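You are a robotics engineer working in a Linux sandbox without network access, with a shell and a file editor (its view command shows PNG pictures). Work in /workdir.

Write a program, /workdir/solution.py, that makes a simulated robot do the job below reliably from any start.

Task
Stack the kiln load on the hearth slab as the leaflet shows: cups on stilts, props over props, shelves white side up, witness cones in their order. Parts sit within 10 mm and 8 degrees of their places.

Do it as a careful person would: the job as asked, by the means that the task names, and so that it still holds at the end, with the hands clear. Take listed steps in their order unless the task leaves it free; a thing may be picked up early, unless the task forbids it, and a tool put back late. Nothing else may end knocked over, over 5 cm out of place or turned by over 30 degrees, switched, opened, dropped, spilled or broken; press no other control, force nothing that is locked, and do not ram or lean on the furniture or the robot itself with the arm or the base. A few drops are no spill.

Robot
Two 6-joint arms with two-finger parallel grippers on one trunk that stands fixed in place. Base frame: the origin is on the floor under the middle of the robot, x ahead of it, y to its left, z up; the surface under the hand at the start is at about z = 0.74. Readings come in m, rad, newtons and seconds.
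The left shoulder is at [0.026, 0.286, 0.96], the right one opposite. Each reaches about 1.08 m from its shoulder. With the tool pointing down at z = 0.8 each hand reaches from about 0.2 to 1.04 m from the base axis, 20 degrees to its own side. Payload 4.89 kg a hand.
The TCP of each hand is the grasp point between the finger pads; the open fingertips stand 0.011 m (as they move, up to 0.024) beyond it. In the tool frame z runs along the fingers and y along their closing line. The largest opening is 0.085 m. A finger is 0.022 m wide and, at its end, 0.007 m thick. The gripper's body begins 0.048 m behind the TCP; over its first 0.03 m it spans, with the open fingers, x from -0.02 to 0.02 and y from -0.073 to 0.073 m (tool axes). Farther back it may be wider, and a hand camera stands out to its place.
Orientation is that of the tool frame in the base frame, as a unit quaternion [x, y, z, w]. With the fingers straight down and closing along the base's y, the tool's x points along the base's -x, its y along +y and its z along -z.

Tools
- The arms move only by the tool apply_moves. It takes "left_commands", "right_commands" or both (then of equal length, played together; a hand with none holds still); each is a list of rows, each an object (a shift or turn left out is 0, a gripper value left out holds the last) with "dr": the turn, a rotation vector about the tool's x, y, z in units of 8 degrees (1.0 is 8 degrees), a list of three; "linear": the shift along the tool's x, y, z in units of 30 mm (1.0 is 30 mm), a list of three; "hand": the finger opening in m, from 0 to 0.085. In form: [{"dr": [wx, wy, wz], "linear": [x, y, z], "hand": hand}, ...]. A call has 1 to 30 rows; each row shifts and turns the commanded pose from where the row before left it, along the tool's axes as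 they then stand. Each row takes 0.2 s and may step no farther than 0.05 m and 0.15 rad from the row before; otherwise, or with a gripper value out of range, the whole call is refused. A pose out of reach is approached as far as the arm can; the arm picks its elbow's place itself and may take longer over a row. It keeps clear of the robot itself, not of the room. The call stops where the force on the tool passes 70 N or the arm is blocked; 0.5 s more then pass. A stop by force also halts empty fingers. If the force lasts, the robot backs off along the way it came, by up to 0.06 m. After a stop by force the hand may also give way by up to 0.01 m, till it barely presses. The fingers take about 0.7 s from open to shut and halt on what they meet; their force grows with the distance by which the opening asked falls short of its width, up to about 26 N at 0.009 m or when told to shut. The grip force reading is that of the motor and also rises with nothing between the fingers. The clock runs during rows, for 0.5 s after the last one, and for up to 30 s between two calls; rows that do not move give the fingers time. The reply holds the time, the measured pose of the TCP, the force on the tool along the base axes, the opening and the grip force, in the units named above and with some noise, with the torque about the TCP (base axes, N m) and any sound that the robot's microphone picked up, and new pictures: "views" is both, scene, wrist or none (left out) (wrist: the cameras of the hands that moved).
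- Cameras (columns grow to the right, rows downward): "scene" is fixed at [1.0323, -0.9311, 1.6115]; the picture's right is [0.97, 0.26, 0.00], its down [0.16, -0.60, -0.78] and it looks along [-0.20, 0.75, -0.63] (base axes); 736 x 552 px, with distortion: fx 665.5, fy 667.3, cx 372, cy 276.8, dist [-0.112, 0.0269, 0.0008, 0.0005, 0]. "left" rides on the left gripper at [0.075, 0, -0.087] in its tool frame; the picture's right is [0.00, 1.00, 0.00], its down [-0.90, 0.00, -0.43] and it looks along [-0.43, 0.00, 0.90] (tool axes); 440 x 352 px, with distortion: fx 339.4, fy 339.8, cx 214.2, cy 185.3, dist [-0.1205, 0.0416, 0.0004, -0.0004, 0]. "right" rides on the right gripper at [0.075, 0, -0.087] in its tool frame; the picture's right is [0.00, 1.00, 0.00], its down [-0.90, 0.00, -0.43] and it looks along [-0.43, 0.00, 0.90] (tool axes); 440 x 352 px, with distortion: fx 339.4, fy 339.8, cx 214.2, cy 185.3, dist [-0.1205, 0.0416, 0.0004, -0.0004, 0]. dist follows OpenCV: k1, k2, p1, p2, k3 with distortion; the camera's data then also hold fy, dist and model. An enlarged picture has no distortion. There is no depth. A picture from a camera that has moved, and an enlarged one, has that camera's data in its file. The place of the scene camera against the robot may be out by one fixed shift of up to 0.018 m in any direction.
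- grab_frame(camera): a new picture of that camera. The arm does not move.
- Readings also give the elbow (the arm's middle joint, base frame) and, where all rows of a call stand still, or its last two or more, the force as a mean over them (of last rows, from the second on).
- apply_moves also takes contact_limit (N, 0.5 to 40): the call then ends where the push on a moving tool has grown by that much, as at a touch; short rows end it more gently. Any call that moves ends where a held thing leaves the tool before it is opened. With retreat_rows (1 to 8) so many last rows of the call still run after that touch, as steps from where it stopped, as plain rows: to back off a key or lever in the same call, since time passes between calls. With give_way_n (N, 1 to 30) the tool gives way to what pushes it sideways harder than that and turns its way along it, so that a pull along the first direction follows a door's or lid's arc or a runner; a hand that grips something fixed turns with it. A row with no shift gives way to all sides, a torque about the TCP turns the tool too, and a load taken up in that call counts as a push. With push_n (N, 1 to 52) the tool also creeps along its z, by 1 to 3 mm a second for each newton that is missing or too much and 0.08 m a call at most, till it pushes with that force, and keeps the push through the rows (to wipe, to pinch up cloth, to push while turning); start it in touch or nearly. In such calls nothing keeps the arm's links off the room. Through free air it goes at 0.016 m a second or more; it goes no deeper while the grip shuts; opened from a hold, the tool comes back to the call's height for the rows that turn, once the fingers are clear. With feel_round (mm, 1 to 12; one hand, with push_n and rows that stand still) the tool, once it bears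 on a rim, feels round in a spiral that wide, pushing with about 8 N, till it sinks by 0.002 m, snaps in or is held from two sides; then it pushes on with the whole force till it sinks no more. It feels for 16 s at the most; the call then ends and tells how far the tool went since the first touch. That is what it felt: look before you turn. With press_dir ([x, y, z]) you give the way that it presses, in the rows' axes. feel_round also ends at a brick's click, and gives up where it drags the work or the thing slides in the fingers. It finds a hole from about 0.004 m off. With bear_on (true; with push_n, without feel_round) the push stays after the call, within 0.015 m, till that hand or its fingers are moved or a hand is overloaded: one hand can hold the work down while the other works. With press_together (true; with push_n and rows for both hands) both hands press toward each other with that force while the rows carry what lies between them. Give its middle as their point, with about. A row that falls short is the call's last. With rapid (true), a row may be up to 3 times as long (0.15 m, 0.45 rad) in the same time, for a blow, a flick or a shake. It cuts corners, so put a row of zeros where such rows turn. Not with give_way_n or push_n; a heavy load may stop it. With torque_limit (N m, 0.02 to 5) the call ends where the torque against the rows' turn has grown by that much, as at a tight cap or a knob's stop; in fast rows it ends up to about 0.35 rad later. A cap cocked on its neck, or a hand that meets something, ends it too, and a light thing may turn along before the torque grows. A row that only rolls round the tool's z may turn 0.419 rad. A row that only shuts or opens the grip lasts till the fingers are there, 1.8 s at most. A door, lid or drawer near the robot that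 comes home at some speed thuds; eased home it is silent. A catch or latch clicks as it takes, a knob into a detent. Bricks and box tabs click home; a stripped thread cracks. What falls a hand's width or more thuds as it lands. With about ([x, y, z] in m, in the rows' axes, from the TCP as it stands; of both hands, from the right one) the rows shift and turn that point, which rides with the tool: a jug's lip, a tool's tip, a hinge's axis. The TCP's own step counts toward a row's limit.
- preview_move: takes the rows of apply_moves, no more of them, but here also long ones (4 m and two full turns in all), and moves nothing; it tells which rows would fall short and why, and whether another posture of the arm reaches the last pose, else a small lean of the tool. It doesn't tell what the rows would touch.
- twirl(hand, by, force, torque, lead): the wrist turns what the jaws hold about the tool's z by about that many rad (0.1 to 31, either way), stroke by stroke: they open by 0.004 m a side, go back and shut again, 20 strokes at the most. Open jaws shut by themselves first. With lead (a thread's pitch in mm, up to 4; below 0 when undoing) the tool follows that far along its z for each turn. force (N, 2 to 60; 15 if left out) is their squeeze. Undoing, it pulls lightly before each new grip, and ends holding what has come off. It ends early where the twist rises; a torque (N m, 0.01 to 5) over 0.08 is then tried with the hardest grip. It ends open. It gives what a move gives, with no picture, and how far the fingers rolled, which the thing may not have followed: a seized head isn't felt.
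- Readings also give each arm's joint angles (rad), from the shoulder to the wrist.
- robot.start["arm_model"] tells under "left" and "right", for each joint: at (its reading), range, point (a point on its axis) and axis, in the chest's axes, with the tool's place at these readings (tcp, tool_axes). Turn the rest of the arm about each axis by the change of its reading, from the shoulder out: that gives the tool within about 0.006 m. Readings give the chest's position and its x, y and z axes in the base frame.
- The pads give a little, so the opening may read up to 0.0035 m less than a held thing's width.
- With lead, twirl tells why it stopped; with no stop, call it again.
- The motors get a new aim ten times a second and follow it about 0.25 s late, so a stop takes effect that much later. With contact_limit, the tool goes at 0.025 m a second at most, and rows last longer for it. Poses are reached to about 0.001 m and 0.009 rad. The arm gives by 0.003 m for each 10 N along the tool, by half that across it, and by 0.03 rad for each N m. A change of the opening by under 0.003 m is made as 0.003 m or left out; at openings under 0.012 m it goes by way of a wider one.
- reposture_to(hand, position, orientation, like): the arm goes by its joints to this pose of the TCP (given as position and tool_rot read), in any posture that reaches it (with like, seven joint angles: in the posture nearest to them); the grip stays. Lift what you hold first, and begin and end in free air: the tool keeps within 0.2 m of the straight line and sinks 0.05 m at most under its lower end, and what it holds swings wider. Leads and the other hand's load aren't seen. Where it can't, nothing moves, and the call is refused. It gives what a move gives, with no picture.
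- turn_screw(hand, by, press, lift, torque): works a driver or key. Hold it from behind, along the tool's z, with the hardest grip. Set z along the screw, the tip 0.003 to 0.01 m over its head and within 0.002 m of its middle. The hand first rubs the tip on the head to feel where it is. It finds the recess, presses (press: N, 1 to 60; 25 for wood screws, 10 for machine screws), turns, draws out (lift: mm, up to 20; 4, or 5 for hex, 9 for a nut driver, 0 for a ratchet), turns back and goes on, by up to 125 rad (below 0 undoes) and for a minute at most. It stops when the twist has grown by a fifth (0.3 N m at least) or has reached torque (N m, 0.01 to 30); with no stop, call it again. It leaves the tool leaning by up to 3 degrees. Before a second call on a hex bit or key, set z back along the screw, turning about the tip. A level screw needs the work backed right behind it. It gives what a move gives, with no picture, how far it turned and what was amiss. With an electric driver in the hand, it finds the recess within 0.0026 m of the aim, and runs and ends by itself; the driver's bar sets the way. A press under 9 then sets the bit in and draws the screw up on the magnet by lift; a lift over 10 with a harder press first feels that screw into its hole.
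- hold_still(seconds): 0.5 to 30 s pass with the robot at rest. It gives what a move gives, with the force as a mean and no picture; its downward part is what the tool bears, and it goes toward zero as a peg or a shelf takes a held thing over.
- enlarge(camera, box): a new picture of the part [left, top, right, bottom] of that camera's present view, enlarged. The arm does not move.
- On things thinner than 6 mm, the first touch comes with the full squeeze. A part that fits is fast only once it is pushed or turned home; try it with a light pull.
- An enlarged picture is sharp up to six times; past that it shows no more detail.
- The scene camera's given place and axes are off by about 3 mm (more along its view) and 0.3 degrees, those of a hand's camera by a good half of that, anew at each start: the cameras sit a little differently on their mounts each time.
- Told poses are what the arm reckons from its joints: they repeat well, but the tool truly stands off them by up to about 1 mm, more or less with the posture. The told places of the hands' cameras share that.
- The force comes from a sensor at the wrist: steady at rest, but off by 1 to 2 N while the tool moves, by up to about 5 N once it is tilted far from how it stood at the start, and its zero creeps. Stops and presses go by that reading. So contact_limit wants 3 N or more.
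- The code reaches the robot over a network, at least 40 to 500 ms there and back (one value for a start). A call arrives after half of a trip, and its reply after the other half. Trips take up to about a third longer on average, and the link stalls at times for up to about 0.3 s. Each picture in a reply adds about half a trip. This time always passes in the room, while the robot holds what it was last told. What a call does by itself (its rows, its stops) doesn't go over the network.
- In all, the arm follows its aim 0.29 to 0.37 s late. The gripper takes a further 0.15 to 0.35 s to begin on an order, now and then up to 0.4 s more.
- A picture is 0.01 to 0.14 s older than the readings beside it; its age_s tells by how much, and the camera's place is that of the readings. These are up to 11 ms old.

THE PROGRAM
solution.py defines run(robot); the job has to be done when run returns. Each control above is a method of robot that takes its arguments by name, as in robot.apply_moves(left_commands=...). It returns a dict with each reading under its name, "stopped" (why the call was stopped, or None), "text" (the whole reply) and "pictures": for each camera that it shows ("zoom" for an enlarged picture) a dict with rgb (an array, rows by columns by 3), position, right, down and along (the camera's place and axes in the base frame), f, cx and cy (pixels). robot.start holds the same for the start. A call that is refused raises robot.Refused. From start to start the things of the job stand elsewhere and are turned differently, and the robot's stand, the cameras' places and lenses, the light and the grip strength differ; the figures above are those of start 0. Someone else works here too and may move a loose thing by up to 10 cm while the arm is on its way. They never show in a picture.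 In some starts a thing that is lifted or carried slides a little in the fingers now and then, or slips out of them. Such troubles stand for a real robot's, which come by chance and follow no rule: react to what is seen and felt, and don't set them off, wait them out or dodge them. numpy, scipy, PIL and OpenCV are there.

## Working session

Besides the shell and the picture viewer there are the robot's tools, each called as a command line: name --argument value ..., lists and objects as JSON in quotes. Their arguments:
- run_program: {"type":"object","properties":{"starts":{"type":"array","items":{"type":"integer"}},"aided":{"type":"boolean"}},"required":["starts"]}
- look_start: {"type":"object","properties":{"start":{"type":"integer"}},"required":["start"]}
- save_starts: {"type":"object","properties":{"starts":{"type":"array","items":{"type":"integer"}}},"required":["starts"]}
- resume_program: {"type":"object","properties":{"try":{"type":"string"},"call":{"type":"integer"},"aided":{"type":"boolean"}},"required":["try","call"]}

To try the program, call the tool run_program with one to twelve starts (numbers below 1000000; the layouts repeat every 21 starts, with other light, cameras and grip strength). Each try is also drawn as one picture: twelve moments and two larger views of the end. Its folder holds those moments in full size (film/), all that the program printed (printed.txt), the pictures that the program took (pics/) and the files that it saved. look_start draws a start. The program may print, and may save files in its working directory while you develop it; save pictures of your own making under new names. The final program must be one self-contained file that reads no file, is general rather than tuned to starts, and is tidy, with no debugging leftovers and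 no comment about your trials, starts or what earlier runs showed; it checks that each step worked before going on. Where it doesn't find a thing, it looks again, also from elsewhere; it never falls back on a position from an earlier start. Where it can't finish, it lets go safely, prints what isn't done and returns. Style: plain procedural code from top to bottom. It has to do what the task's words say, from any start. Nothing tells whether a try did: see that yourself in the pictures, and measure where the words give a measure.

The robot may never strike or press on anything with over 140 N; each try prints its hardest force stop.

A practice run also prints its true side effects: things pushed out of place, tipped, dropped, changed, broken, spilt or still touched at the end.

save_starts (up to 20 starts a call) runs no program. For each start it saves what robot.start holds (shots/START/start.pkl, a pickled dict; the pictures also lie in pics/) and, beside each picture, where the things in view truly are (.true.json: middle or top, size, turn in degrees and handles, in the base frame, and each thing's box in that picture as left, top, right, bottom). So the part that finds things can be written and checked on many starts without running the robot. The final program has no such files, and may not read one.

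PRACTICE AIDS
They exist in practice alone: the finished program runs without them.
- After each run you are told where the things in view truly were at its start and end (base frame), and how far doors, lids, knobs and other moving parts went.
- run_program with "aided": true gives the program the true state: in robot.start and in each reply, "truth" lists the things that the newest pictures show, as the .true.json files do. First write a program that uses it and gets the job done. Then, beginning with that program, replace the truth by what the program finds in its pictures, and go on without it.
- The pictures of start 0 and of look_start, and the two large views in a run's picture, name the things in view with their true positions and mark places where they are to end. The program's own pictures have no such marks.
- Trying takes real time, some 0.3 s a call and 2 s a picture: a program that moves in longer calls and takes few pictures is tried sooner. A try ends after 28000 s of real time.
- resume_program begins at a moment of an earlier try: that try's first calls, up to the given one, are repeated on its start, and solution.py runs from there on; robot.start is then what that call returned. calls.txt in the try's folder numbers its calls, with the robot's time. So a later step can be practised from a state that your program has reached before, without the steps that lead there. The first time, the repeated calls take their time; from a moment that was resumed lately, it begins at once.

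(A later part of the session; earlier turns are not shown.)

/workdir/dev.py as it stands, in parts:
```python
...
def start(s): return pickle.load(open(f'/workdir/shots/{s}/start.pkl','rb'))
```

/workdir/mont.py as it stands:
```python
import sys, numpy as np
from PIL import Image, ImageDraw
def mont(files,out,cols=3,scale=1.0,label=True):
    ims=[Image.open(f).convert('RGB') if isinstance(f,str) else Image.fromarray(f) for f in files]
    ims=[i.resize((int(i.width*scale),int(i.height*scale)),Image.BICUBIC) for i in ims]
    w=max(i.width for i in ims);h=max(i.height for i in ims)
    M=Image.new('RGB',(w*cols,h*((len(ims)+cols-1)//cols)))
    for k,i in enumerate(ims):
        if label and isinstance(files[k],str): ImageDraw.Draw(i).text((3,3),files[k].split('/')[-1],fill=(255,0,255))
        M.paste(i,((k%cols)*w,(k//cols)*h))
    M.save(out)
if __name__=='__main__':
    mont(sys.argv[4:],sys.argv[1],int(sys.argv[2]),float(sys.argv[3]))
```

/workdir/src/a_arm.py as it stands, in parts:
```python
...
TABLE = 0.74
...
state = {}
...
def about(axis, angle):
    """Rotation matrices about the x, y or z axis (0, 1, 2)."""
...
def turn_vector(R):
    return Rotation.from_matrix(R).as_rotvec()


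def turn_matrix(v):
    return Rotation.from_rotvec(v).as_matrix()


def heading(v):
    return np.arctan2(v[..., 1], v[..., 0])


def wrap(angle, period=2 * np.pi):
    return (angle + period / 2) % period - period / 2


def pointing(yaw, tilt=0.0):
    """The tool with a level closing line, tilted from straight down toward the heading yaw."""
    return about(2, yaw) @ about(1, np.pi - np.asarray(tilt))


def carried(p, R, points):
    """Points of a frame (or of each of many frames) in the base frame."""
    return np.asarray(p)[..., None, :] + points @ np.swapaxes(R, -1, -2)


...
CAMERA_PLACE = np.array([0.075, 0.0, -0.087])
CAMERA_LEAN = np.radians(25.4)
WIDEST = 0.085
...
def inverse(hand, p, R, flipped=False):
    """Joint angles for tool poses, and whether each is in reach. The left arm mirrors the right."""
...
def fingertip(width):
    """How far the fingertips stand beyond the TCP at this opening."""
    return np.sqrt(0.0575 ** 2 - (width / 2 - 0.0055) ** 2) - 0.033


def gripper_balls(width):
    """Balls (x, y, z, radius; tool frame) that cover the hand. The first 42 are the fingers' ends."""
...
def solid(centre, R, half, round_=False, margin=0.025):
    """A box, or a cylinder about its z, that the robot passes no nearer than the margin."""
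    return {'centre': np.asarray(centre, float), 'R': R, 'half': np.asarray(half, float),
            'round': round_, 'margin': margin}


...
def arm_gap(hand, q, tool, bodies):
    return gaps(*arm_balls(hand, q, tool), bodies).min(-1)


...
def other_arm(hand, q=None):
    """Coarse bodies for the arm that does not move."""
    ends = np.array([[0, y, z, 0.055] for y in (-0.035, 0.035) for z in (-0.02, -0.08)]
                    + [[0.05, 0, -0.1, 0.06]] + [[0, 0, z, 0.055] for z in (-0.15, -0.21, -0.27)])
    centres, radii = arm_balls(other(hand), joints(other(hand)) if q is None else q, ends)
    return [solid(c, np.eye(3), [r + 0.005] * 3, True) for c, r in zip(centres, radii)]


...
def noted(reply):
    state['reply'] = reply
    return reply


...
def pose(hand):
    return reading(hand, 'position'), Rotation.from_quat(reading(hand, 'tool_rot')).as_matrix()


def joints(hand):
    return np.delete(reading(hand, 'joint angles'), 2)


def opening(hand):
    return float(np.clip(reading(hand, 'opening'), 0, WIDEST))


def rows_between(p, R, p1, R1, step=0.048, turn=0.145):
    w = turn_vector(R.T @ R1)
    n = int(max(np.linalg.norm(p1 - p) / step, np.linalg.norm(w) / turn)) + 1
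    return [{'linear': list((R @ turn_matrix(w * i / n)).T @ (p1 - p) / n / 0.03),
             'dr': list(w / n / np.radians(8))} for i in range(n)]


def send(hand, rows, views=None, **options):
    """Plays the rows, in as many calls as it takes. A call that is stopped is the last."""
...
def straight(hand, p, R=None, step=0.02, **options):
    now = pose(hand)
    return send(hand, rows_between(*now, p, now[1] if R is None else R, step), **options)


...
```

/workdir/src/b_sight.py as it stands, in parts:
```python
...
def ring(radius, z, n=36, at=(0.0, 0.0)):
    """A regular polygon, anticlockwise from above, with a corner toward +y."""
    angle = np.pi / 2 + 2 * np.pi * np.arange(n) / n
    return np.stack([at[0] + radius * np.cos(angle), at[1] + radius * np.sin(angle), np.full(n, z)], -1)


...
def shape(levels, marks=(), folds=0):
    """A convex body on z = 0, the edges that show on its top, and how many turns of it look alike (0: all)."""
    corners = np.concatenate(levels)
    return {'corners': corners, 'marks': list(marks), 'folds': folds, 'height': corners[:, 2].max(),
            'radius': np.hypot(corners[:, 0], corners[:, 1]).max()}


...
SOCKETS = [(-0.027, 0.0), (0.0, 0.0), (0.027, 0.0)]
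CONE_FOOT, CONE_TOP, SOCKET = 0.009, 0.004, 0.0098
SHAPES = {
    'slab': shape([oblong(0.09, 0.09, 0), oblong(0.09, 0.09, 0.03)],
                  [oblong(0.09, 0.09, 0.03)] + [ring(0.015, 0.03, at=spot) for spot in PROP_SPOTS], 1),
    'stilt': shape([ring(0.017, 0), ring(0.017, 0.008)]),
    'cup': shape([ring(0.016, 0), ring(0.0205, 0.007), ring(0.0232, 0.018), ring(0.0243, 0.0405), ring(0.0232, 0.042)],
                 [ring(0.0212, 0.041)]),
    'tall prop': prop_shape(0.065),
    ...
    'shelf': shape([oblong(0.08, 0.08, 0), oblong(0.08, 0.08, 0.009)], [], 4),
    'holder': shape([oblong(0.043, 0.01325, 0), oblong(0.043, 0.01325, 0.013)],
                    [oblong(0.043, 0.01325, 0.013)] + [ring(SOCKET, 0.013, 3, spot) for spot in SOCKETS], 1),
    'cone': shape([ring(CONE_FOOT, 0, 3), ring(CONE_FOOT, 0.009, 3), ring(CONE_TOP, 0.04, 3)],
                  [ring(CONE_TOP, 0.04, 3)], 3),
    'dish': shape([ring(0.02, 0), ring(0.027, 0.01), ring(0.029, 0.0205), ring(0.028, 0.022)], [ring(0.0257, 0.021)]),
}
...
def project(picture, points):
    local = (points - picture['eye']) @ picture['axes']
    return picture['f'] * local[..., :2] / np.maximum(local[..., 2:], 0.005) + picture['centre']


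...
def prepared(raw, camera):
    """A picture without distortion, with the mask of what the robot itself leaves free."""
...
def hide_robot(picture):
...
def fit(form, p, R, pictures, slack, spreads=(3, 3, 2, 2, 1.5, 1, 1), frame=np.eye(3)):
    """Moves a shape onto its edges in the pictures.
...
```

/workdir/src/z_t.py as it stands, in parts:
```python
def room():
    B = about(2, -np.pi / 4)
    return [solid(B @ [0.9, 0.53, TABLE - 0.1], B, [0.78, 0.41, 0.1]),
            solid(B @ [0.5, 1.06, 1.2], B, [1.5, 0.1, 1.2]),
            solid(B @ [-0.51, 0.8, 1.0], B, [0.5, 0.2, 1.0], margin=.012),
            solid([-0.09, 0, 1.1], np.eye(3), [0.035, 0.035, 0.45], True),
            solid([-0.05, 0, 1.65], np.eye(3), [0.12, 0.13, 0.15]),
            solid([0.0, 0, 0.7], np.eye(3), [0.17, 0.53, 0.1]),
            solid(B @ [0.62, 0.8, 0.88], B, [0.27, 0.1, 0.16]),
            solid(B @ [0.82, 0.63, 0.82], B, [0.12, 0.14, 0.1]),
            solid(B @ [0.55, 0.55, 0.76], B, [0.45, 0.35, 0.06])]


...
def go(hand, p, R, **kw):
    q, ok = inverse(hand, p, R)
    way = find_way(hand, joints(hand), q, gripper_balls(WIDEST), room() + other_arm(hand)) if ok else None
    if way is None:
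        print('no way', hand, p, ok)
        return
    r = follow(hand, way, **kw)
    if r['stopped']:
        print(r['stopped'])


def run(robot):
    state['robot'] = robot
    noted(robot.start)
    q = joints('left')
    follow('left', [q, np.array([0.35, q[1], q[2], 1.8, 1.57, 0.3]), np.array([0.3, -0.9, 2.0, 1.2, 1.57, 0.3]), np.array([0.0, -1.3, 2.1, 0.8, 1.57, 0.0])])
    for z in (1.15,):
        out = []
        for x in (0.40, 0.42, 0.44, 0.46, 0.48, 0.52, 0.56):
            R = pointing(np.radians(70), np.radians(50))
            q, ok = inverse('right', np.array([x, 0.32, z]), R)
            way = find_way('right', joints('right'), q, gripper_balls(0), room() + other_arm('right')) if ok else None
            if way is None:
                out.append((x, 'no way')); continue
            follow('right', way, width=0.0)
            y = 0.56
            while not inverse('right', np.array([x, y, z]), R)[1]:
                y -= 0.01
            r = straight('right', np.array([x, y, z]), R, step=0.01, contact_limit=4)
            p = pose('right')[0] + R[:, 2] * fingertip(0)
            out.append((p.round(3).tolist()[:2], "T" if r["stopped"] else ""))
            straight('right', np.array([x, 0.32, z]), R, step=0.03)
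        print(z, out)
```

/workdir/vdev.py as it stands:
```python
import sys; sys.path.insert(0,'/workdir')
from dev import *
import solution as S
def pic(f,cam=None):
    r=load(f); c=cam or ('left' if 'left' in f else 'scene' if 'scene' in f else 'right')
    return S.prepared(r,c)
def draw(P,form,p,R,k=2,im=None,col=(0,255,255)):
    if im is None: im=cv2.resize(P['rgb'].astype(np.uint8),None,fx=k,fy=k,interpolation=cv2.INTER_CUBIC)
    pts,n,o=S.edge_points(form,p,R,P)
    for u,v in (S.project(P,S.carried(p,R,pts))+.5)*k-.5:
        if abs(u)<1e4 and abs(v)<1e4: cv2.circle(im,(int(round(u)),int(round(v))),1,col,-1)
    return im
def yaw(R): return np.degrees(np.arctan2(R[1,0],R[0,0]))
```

```bash
cd /workdir; python3 - <<'E'
s=open('src/b_sight.py').read()
s=s.replace("CONE_FOOT, CONE_TOP, SOCKET = 0.009, 0.004, 0.0098","CONE_FOOT, CONE_TOP, SOCKET = 0.00924, 0.0048, 0.0103")
s=s.replace("""shape([ring(0.016, 0), ring(0.0205, 0.007), ring(0.0232, 0.018), ring(0.0243, 0.0405), ring(0.0232, 0.042)],
                 [ring(0.0212, 0.041)])""","""shape([ring(0.0205, 0), ring(0.0223, 0.005), ring(0.0237, 0.012), ring(0.0247, 0.025),
                  ring(0.0247, 0.0405), ring(0.0237, 0.042)], [ring(0.0214, 0.041)])""")
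s=s.replace("0.01325, 0.013)","0.0135, 0.0125)").replace("0.01325, 0)","0.0135, 0)").replace("ring(SOCKET, 0.013, 3","ring(SOCKET, 0.0125, 3")
s=s.replace("ring(CONE_FOOT, 0.009, 3), ring(CONE_TOP, 0.04, 3)]","ring(CONE_FOOT, 0.0095, 3), ring(CONE_TOP, 0.0398, 3)]").replace("[ring(CONE_TOP, 0.04, 3)], 3)","[ring(CONE_TOP, 0.0398, 3)], 3)")
s=s.replace("shape([ring(0.02, 0), ring(0.027, 0.01), ring(0.029, 0.0205), ring(0.028, 0.022)], [ring(0.0257, 0.021)]),","shape([ring(0.0226, 0), ring(0.0268, 0.006), ring(0.0285, 0.013), ring(0.0292, 0.0198),\n                   ring(0.0282, 0.0213)], [ring(0.0258, 0.0203)]),")
open('src/b_sight.py','w').write(s)
s=open('src/z_survey_test.py').read()
base=s[:s.index('def run(robot)')].replace("""            solid(B @ [0.55, 0.55, 0.76], B, [0.45, 0.35, 0.06])]""","""            ]""").replace("solid(B @ [0.9, 0.53, TABLE - 0.1], B, [0.78, 0.41, 0.1])","solid(B @ [0.9, 0.53, TABLE - 0.1], B, [0.78, 0.41, 0.1], margin=.08)").replace("gripper_balls(WIDEST), room() + other_arm(hand)","gripper_balls(WIDEST), [dict(b, margin=min(b['margin'], .038)) for b in room()] + other_arm(hand)")
base+='''
np.set_printoptions(precision=4, suppress=True, linewidth=200)

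def wide(camera):
    r = state['robot'].grab_frame(camera=camera)
    P = prepared(r['pictures'][camera], camera); hide_robot(P); state[camera] = P
    return P

def zoom(camera, points, least=74):
    P = state[camera]
    if camera != 'scene':
        p, R = pose(camera)
        P = dict(P, eye=p + R @ CAMERA_PLACE, axes=R @ np.array([[0, 1, 0], [-.9033, 0, -.429], [-.429, 0, .9033]]).T)
    uv = project(P, points) - 20
    c = (uv.max(0) + uv.min(0)) / 2; w = max(least, *(np.ptp(uv, axis=0) * [1.3, 1.3 * 1.25] + 20))
    half = np.array([w, w * .8]) / 2
    c = np.clip(c, half, np.array([440, 352]) - half)
    r = state['robot'].enlarge(camera=camera, box=[int(v) for v in np.r_[c - half, c + half]])
    Z = prepared(r['pictures']['zoom'], camera); hide_robot(Z)
    return Z

def deg(R):
    return np.degrees(turn_vector(R)).round(1)

def viewpoint(hand, target, az, el, dist, bodies):
    best = None
    for psi in np.radians(np.arange(0, 360, 20)):
        d = about(2, az) @ [np.cos(el), 0, -np.sin(el)]
        R = turn_matrix(d * psi) @ pointing(az, np.pi / 2 - el - CAMERA_LEAN)
        p = target - dist * d - R @ CAMERA_PLACE
        q, ok = inverse(hand, p, R)
        if ok and arm_gap(hand, q, gripper_balls(WIDEST), bodies) > .03:
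            c = np.abs(q - joints(hand)).sum()
            if best is None or c < best[0]: best = (c, p, R)
    return best and best[1:]
'''
open('src/z_base.py','w').write(base)
open('src/z_t.py','w').write('''
FINE = (8, 8, 5, 5, 3, 3, 2, 2, 1, 1)
def run(robot):
    state['robot'] = robot
    noted(robot.start)
    wide('right'); wide('left')
    C, Hd = SHAPES['cone'], SHAPES['holder']
    hp, hR = np.array([.816, -.26, TABLE]), about(2, np.radians(-28))
    cp, cR = np.array([.686, -.144, TABLE]), about(2, np.radians(135))
    for lift in (0.005, 0.011):
        yaw = heading(cR[:, 0]) + np.pi
        yaw = wrap(yaw - np.radians(-28), 2 * np.pi / 3) + np.radians(-28)
        cR = about(2, yaw - np.pi)
        R = pointing(yaw)
        go('right', cp + [0, 0, 0.08], R, width=0.03)
        Z = zoom('right', carried(cp, cR, C['corners']))
        cp, cR, *qual = fit(C, cp, cR, [Z], np.array([.004, .004, .002, .003, .003, .1]), (15, 15, 12) + FINE)
        print('cone', cp, deg(cR), qual)
        R = pointing(heading(cR[:, 0]) + np.pi)
        g = cp + cR @ [0, CONE_FOOT / 4, 0]; g[2] = TABLE + lift + fingertip(0.014)
        straight('right', g + [0, 0, .02], R); straight('right', g, R, step=.006)
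        Z = zoom('right', carried(cp, cR, C['corners']))
        cp, cR, *qual = fit(C, cp, cR, [Z], np.array([.002, .002, .002, .003, .003, .05]), FINE)
        p, R = pose('right')
        print('before', (cp - p) @ R, deg(R.T @ cR @ about(1, np.pi)), qual)
        r = send('right', [{'hand': 0.004}])
        print('closed', opening('right'), r['right_grip_force'], r['right_force'])
        for k in range(2):
            p0, R0 = p, R
            if k: straight('right', p + [0, 0, .02], R)
            p, R = pose('right')
            if k: cp = cp + p - p0
            Z = zoom('right', carried(cp, cR, C['corners']))
            cp, cR, *qual = fit(C, cp, cR, [Z], np.array([.002, .002, .002, .05, .05, .05]), FINE)
            print('held', (cp - p) @ R, deg(R.T @ cR @ about(1, np.pi)), qual, opening('right'))
        if lift < .01:
            go('left', *viewpoint('left', cp, np.radians(-25), np.radians(30), .27, room() + other_arm('left')))
        zoom('left', carried(cp, cR, C['corners']))
        straight('right', p - [0, 0, .0197], R, step=.004)
        send('right', [{'hand': 0.03}])
        cp[2] = TABLE; cR = about(2, heading(cR[:, 0]))
        straight('right', p + [0, 0, .04], R)
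''')
E
cat src/a_arm.py src/b_sight.py src/z_base.py src/z_t.py > solution.py; python3 -c "import solution"
```

```text
(no output)
```

run_program --starts '[18]'

```text
start 18: the program crashed; ended at 13 s after 11 calls; force stops 0; side effects: ks cone1 is still touched; picture: runs/020_start18/film.png
truly, at the start (base frame, m): hearth slab middle [0.848, -0.005, 0.755], turned -36.0 degrees; tall kiln prop middle [0.713, 0.177, 0.772], turned 155.0 degrees; short kiln prop middle [0.775, -0.125, 0.765], turned 138.0 degrees; tall kiln prop middle [0.759, 0.152, 0.772], turned 101.0 degrees; short kiln prop middle [0.804, 0.32, 0.765], turned 143.0 degrees; tall kiln prop middle [0.74, 0.083, 0.772], turned 117.0 degrees; short kiln prop middle [0.624, 0.015, 0.765], turned 160.0 degrees; kiln stilt middle [0.584, -0.061, 0.746], turned -137.0 degrees; chalky espresso cup middle [0.684, 0.309, 0.761], turned -24.0 degrees; kiln stilt middle [0.47, 0.129, 0.746], turned 140.0 degrees; chalky espresso cup middle [0.616, 0.205, 0.761], turned -152.0 degrees; kiln shelf middle [1.051, -0.164, 0.826], turned 135.0 degrees; kiln shelf middle [1.093, -0.189, 0.826], turned 135.0 degrees; cone holder middle [0.816, -0.26, 0.746], turned -28.0 degrees; witness cone middle [0.782, -0.192, 0.76], turned 85.0 degrees; witness cone middle [0.686, -0.144, 0.76], turned 135.0 degrees
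truly, at the end (base frame, m): hearth slab middle [0.848, -0.005, 0.755], turned -36.0 degrees; tall kiln prop middle [0.713, 0.177, 0.772], turned 155.0 degrees; short kiln prop middle [0.775, -0.125, 0.765], turned 138.0 degrees; tall kiln prop middle [0.759, 0.152, 0.772], turned 101.0 degrees; short kiln prop middle [0.804, 0.32, 0.765], turned 143.0 degrees; tall kiln prop middle [0.74, 0.083, 0.772], turned 117.0 degrees; short kiln prop middle [0.624, 0.015, 0.765], turned 160.0 degrees; kiln stilt middle [0.584, -0.061, 0.746], turned -137.0 degrees; chalky espresso cup middle [0.684, 0.309, 0.761], turned -24.0 degrees; kiln stilt middle [0.47, 0.129, 0.746], turned 140.0 degrees; chalky espresso cup middle [0.616, 0.205, 0.761], turned -152.0 degrees; kiln shelf middle [1.051, -0.164, 0.826], turned 135.0 degrees; kiln shelf middle [1.093, -0.189, 0.826], turned 135.0 degrees; witness cone middle [0.685, -0.145, 0.78], turned 135.0 degrees; witness cone middle [0.97, -0.34, 0.76], turned -152.0 degrees; terracotta salt dish middle [0.656, -0.089, 0.751], turned 116.0 degrees
cone [ 0.6873 -0.1428  0.7398] [  0.    0.1 134.5] [np.float64(0.8687610953226237), np.float64(1.0)]
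before [-0.0002  0.0027  0.0299] [  -0.4    0.2 -179.6] [np.float64(0.881076335414418), np.float64(1.0)]
closed 0.014 30.6 [0.2, -0.1, 0.7]
held [-0.0002  0.0023  0.0295] [  -0.4   -1.3 -179.5] [np.float64(0.8653961483664872), np.float64(0.3548387096774194)] 0.014
held [-0.0008  0.0017  0.03  ] [  -0.6   -1.1 -179.3] [np.float64(0.8045903463018328), np.float64(0.4032258064516129)] 0.014
Traceback (most recent call last):
  File "solution.py", line 617, in run
    go('left', *viewpoint('left', cp, np.radians(-25), np.radians(30), .27, room() + other_arm('left')))
    ~~^^^^^^^^^^^^^^^^^^^^^^^^^^^^^^^^^^^^^^^^^^^^^^^^^^^^^^^^^^^^^^^^^^^^^^^^^^^^^^^^^^^^^^^^^^^^^^^^^^
TypeError: Value after * must be an iterable, not NoneType
```

```bash
cd /workdir; python3 mont.py tmp/a.png 4 1.0 runs/020_start18/pics/*zoom.png
```

```text
(no output)
```

View /workdir/tmp/a.png

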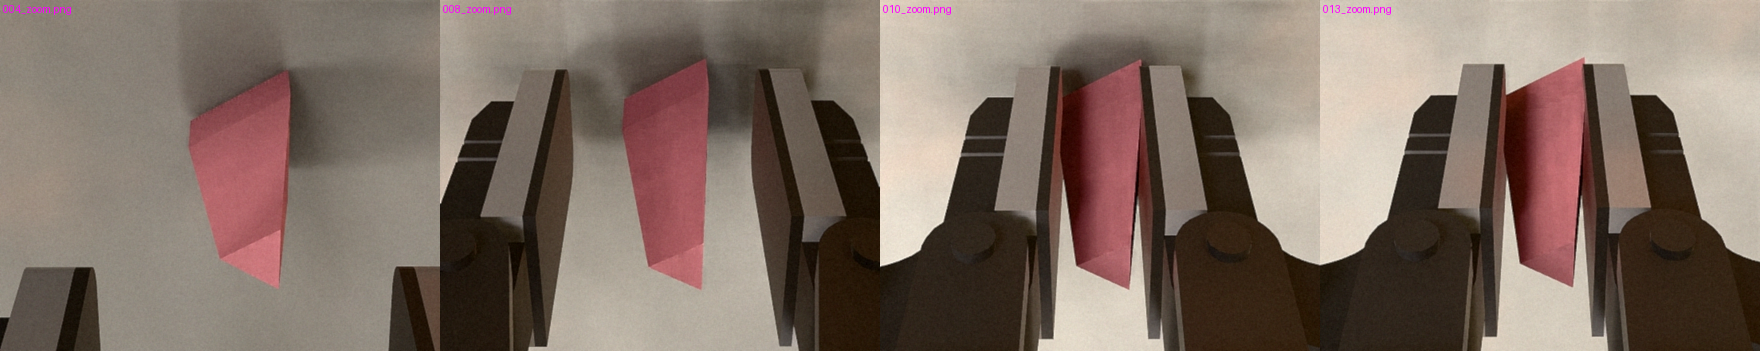

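```bash
cd /workdir; cat > tmp/t.py <<'E'
import sys; sys.path.insert(0,'/workdir')
from vdev import *
d='runs/020_start18/pics/'; C=S.SHAPES['cone']; out=[]
for f,z in (('008',0),('010',0),('013',.02)):
    P=pic(d+f+'_zoom')
    for k in range(3):
        r=S.fit(C,np.array([.6873,-.1428,.74+z])+np.random.normal(0,.0005,3),S.about(2,np.radians(134.5)),[P],np.array([.003,.003,.003,.05,.05,.05]),(12,12,8,8,5,5,3,3,2,2,1,1,1))
        print(f,(r[0]-P['eye'])@P['axes']*1000,S.deg(r[1]@S.about(2,-np.radians(134.5))),np.round(r[2],2))
    out.append(draw(P,C,r[0],r[1],1))
mont(out,'tmp/a.png',3,1.3)
d=start(18); S.noted(d)
q,_=S.inverse('right',np.array([.686,-.144,.79]),S.pointing(np.radians(-45))); d['right_joint angles']=np.insert(q,2,0)
for az in (-90,-70,-45,-25,0):
  print(az,[[S.viewpoint('left',np.array([.686,-.144,.76]),np.radians(az),np.radians(el),di,S.room()+S.other_arm('left')) is not None for el in (20,30,45)] for di in (.27,.35)])
E
python3 tmp/t.py
```

```text
008 [  3.0029  18.2484 138.9159] [-0.1  0.1 -0.4] 0.88
008 [  2.9984  18.2555 138.9666] [-0.1  0.1 -0.4] 0.88
008 [  3.0067  18.2391 138.8287] [-0.2  0.1 -0.4] 0.88
010 [  2.294   18.552  139.3703] [ 0.4 -0.2 -1.2] 0.83
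010 [  2.2856  18.5517 139.3493] [ 0.3 -0.2 -1.3] 0.83
010 [  2.2911  18.5545 139.3783] [ 0.4 -0.2 -1.2] 0.83
013 [  1.9693  18.5684 136.946 ] [-1.7  1.  -1. ] 0.57
013 [  1.9772  18.6057 137.1852] [-1.6  0.6 -0.7] 0.58
013 [  2.5641  18.4104 138.5514] [-0.1  1.5  0.1] 0.53
-90 [[True, False, False], [False, False, True]]
-70 [[False, False, False], [False, True, True]]
-45 [[False, False, False], [True, True, True]]
-25 [[False, False, False], [True, True, True]]
0 [[False, True, False], [True, True, True]]
```

View /workdir/tmp/a.png

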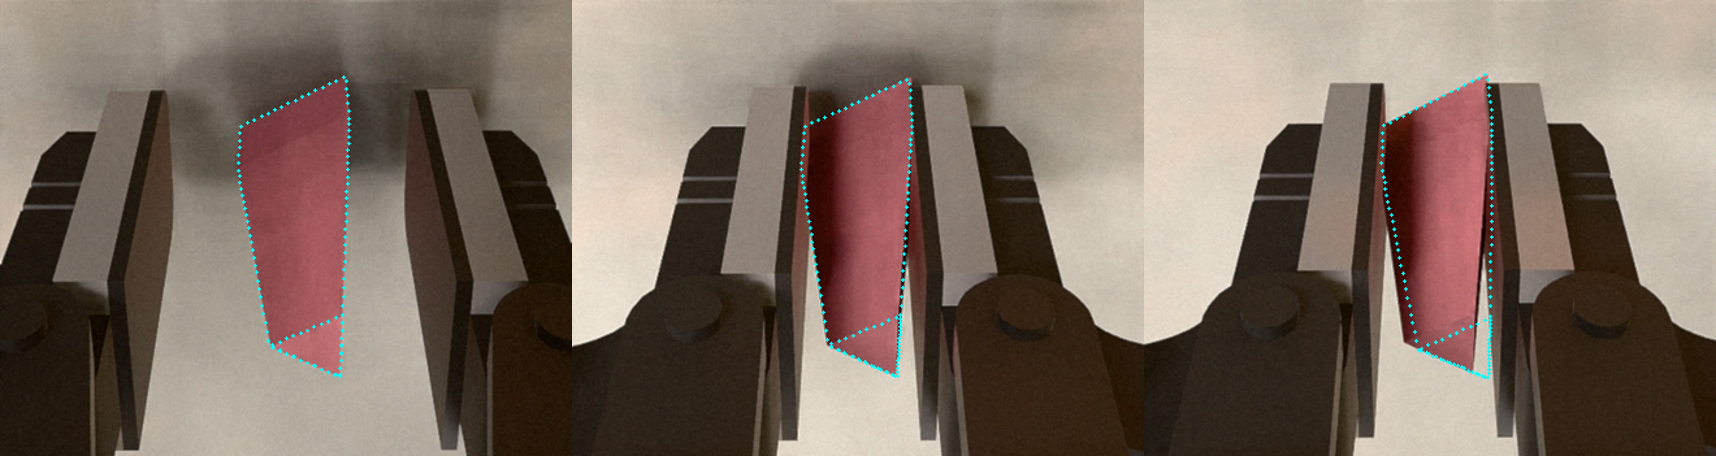

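```bash
cd /workdir; cat > src/z_t.py <<'E'
def mv(p1, R1, step, extra=0, **o):
    p, R = state['cmd']
    send('right', rows_between(p, R, p1, R1, step) + [{}] * extra, **o)
    state['cmd'] = (p1, R1)

def err(p, R):
    a, b = pose('right')
    return ' '.join('%5.2f' % v for v in np.r_[(a - p) * 1000, np.degrees(turn_vector(b @ R.T))])

def run(robot):
    state['robot'] = robot
    noted(robot.start)
    state['cmd'] = pose('right')
    p, R = np.array([0.8, 0.04, 0.9]), pointing(np.radians(-45))
    mv(np.array([.7, -.05, 1.0]), R, .04); mv(p, R, .03); print('arrive', err(p, R))
    for k in range(3):
        noted(robot.hold_still(seconds=1.5)); print('still', err(p, R))
    for k in range(5):
        mv(p + [0, 0, .01], R, .01); a = err(p + [0, 0, .01], R); mv(p, R, .003); print('cycle', a, '|', err(p, R))
    for k in range(8):
        t = p + [.0002 * k, .0002 * k, 0]
        mv(t + [0, 0, .01], R, .01); mv(t, R, .003); print('shift', k, err(t, R))
    for k in range(8):
        t = t - [0, 0, .001]
        mv(t, R, .003); print('down1', k, err(t, R))
    for k in range(10):
        t = t + [0.0002, -0.0002, 0]
        mv(t, R, .003); print('side.2', k, err(t, R))
    for k in range(6):
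        mv(t + [0, 0, .003], R, .01); a = err(t + [0, 0, .003], R); mv(t, R, .001); print('small', a, '|', err(t, R))
    print(state['reply']['text'])
E
cat src/a_arm.py src/b_sight.py src/z_base.py src/z_t.py > solution.py
```

```text
(no output)
```

run_program --starts '[0]'

```text
start 0: the program ran to its end; ended at 77 s after 61 calls; force stops 0; side effects: none; picture: runs/021_start0/film.png
truly, at the start (base frame, m): hearth slab middle [0.806, 0.039, 0.755], turned -46.0 degrees; tall kiln prop middle [0.677, 0.266, 0.772], turned 133.0 degrees; short kiln prop middle [0.731, 0.203, 0.765], turned 157.0 degrees; tall kiln prop middle [0.745, 0.379, 0.772], turned 122.0 degrees; short kiln prop middle [0.671, 0.178, 0.765], turned 41.0 degrees; tall kiln prop middle [0.566, 0.27, 0.772], turned 167.0 degrees; short kiln prop middle [0.673, -0.029, 0.765], turned 67.0 degrees; kiln stilt middle [0.627, 0.126, 0.746], turned -160.0 degrees; chalky espresso cup middle [0.648, 0.346, 0.761], turned 104.0 degrees; kiln stilt middle [0.539, 0.092, 0.746], turned 114.0 degrees; chalky espresso cup middle [0.744, -0.095, 0.761], turned -66.0 degrees; kiln shelf middle [0.994, -0.11, 0.826], turned 135.0 degrees; kiln shelf middle [1.028, -0.144, 0.826], turned 135.0 degrees; cone holder middle [0.572, -0.092, 0.746], turned 107.0 degrees; witness cone middle [0.936, -0.315, 0.76], turned 172.0 degrees; witness cone middle [0.832, -0.219, 0.76], turned -96.0 degrees
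truly, at the end (base frame, m): hearth slab middle [0.806, 0.039, 0.755], turned -46.0 degrees; tall kiln prop middle [0.677, 0.266, 0.772], turned 133.0 degrees; short kiln prop middle [0.731, 0.203, 0.765], turned 157.0 degrees; tall kiln prop middle [0.745, 0.379, 0.772], turned 122.0 degrees; short kiln prop middle [0.671, 0.178, 0.765], turned 41.0 degrees; tall kiln prop middle [0.566, 0.27, 0.772], turned 167.0 degrees; short kiln prop middle [0.673, -0.029, 0.765], turned 67.0 degrees; kiln stilt middle [0.627, 0.126, 0.746], turned -160.0 degrees; chalky espresso cup middle [0.648, 0.346, 0.761], turned 104.0 degrees; kiln stilt middle [0.539, 0.092, 0.746], turned 114.0 degrees; chalky espresso cup middle [0.744, -0.095, 0.761], turned -66.0 degrees; kiln shelf middle [0.994, -0.11, 0.826], turned 135.0 degrees; kiln shelf middle [1.028, -0.144, 0.826], turned 135.0 degrees; cone holder middle [0.572, -0.092, 0.746], turned 107.0 degrees; witness cone middle [0.936, -0.315, 0.76], turned 172.0 degrees; witness cone middle [0.832, -0.219, 0.76], turned -96.0 degrees
-0.40 -0.17  0.19  0.23
cycle  0.60  0.50 -0.60 -0.17  0.19  0.23 |  0.50  0.20  0.00 -0.17  0.19  0.23
shift 0  0.40  0.10 -1.00 -0.17  0.19  0.23
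shift 1  0.40  0.10 -0.40 -0.17  0.19  0.23
shift 2  0.50 -0.10 -0.80 -0.17  0.19  0.23
shift 3  0.40 -0.20 -0.60 -0.17  0.19  0.23
shift 4  0.50 -0.50 -0.90 -0.17  0.19  0.23
shift 5  0.00  0.00 -0.40 -0.17  0.19  0.23
shift 6 -0.10 -0.10 -0.70 -0.17  0.19  0.23
shift 7 -0.30 -0.40 -0.20 -0.17  0.19  0.23
down1 0 -0.40 -0.40 -0.40 -0.17  0.19  0.23
down1 1 -0.30 -0.40 -0.20 -0.17  0.19  0.23
down1 2 -0.10 -0.40 -0.40 -0.17  0.19  0.23
down1 3 -0.20 -0.30 -0.40 -0.17  0.19  0.23
down1 4 -0.30 -0.50 -0.50 -0.17  0.19  0.23
down1 5 -0.10 -0.40 -0.50 -0.17  0.19  0.23
down1 6 -0.20 -0.40 -0.40 -0.17  0.19  0.23
down1 7 -0.20 -0.20 -0.40 -0.17  0.19  0.23
side.2 0 -0.40  0.00 -0.40 -0.17  0.19  0.23
side.2 1 -0.60  0.20 -0.40 -0.17  0.19  0.23
side.2 2 -0.40 -0.80 -0.30 -0.17  0.19  0.23
side.2 3 -0.60 -0.50 -0.30 -0.17  0.19  0.23
side.2 4  0.00 -0.40 -0.50 -0.17  0.19  0.23
side.2 5 -0.20 -0.20 -0.50 -0.17  0.19  0.23
side.2 6 -0.20 -0.80 -0.50 -0.17  0.19  0.23
side.2 7 -0.40 -0.50 -0.40 -0.17  0.19  0.23
side.2 8 -0.60 -0.30 -0.40 -0.17  0.19  0.23
side.2 9 -0.80 -0.10 -0.40 -0.17  0.19  0.23
small -0.60 -1.30 -0.20 -0.17  0.19  0.23 |  0.50 -0.60 -0.50 -0.17  0.19  0.23
small  0.30 -0.70 -0.40 -0.17  0.19  0.23 |  0.40 -0.60 -0.60 -0.17  0.19  0.23
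small -0.60 -0.90 -0.60 -0.17  0.19  0.23 | -0.10 -0.50 -0.70 -0.17  0.19  0.23
small -0.30 -0.80 -0.60 -0.17  0.19  0.23 | -0.20 -0.80 -1.10 -0.17  0.19  0.23
small -0.30 -0.90 -0.60 -0.17  0.19  0.23 |  0.10 -1.00 -1.10 -0.17  0.19  0.23
small  0.10 -0.80 -1.50 -0.17  0.19  0.23 | -0.10 -0.80 -1.50 -0.17  0.19  0.23
t: 77.4
left_position: [0.4361, 0.1854, 1.0417]
left_tool_rot: [0.0, 1.0, -0.001, -0.001]
left_force: [0.4, -0.3, -0.1]
left_ft_torque: [0.08, 0.05, 0.02]
left_opening: 0.0853
left_grip_force: 0.1
left_joint angles: [0.25, -0.134, 0.0, 1.957, 1.82, 1.569, 0.25]
left_elbow: [0.003, 0.427, 1.3809]
right_position: [0.8033, 0.0386, 0.8905]
right_tool_rot: [0.381, 0.925, -0.002, -0.001]
right_force: [0.2, 0.3, -0.2]
right_ft_torque: [-0.05, 0.04, 0.01]
right_opening: 0.0853
right_grip_force: 0.0
right_joint angles: [0.4, 1.07, 0.0, 0.579, 1.648, 1.573, 1.18]
right_elbow: [0.401, -0.269, 1.1637]
right joints allow a turn about the tool's z of: [1.745, -4.189]
chest position: [0.0, -0.0, 0.9601]
chest axes: [[1.0, 0.0, 0.0], [0.0, 1.0, 0.0], [0.0, 0.0, 1.0]]
```

```bash
cd /workdir; head -42 $(ls -d runs/* | tail -1)/printed.txt
```

```text
arrive  0.20 -0.80 -0.50 -0.27  0.24  0.23
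still  0.10 -1.10  0.10 -0.17  0.19  0.23
still  0.10 -1.10  0.00 -0.17  0.19  0.23
still  0.10 -1.10  0.10 -0.17  0.19  0.23
cycle -0.20  0.00 -0.10 -0.17  0.19  0.23 | -0.20  0.00 -0.50 -0.17  0.19  0.23
cycle  0.30  0.30 -0.60 -0.17  0.19  0.23 |  0.20  0.30 -0.50 -0.17  0.19  0.23
cycle  0.00  0.20 -0.50 -0.17  0.19  0.23 |  0.30  0.50 -0.30 -0.17  0.19  0.23
cycle  0.20  0.10 -0.60 -0.17  0.19  0.23 |  0.40  0.30 -0.40 -0.17  0.19  0.23
cycle  0.60  0.50 -0.60 -0.17  0.19  0.23 |  0.50  0.20  0.00 -0.17  0.19  0.23
shift 0  0.40  0.10 -1.00 -0.17  0.19  0.23
shift 1  0.40  0.10 -0.40 -0.17  0.19  0.23
shift 2  0.50 -0.10 -0.80 -0.17  0.19  0.23
shift 3  0.40 -0.20 -0.60 -0.17  0.19  0.23
shift 4  0.50 -0.50 -0.90 -0.17  0.19  0.23
shift 5  0.00  0.00 -0.40 -0.17  0.19  0.23
shift 6 -0.10 -0.10 -0.70 -0.17  0.19  0.23
shift 7 -0.30 -0.40 -0.20 -0.17  0.19  0.23
down1 0 -0.40 -0.40 -0.40 -0.17  0.19  0.23
down1 1 -0.30 -0.40 -0.20 -0.17  0.19  0.23
down1 2 -0.10 -0.40 -0.40 -0.17  0.19  0.23
down1 3 -0.20 -0.30 -0.40 -0.17  0.19  0.23
down1 4 -0.30 -0.50 -0.50 -0.17  0.19  0.23
down1 5 -0.10 -0.40 -0.50 -0.17  0.19  0.23
down1 6 -0.20 -0.40 -0.40 -0.17  0.19  0.23
down1 7 -0.20 -0.20 -0.40 -0.17  0.19  0.23
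side.2 0 -0.40  0.00 -0.40 -0.17  0.19  0.23
side.2 1 -0.60  0.20 -0.40 -0.17  0.19  0.23
side.2 2 -0.40 -0.80 -0.30 -0.17  0.19  0.23
side.2 3 -0.60 -0.50 -0.30 -0.17  0.19  0.23
side.2 4  0.00 -0.40 -0.50 -0.17  0.19  0.23
side.2 5 -0.20 -0.20 -0.50 -0.17  0.19  0.23
side.2 6 -0.20 -0.80 -0.50 -0.17  0.19  0.23
side.2 7 -0.40 -0.50 -0.40 -0.17  0.19  0.23
side.2 8 -0.60 -0.30 -0.40 -0.17  0.19  0.23
side.2 9 -0.80 -0.10 -0.40 -0.17  0.19  0.23
small -0.60 -1.30 -0.20 -0.17  0.19  0.23 |  0.50 -0.60 -0.50 -0.17  0.19  0.23
small  0.30 -0.70 -0.40 -0.17  0.19  0.23 |  0.40 -0.60 -0.60 -0.17  0.19  0.23
small -0.60 -0.90 -0.60 -0.17  0.19  0.23 | -0.10 -0.50 -0.70 -0.17  0.19  0.23
small -0.30 -0.80 -0.60 -0.17  0.19  0.23 | -0.20 -0.80 -1.10 -0.17  0.19  0.23
small -0.30 -0.90 -0.60 -0.17  0.19  0.23 |  0.10 -1.00 -1.10 -0.17  0.19  0.23
small  0.10 -0.80 -1.50 -0.17  0.19  0.23 | -0.10 -0.80 -1.50 -0.17  0.19  0.23
t: 77.4
```

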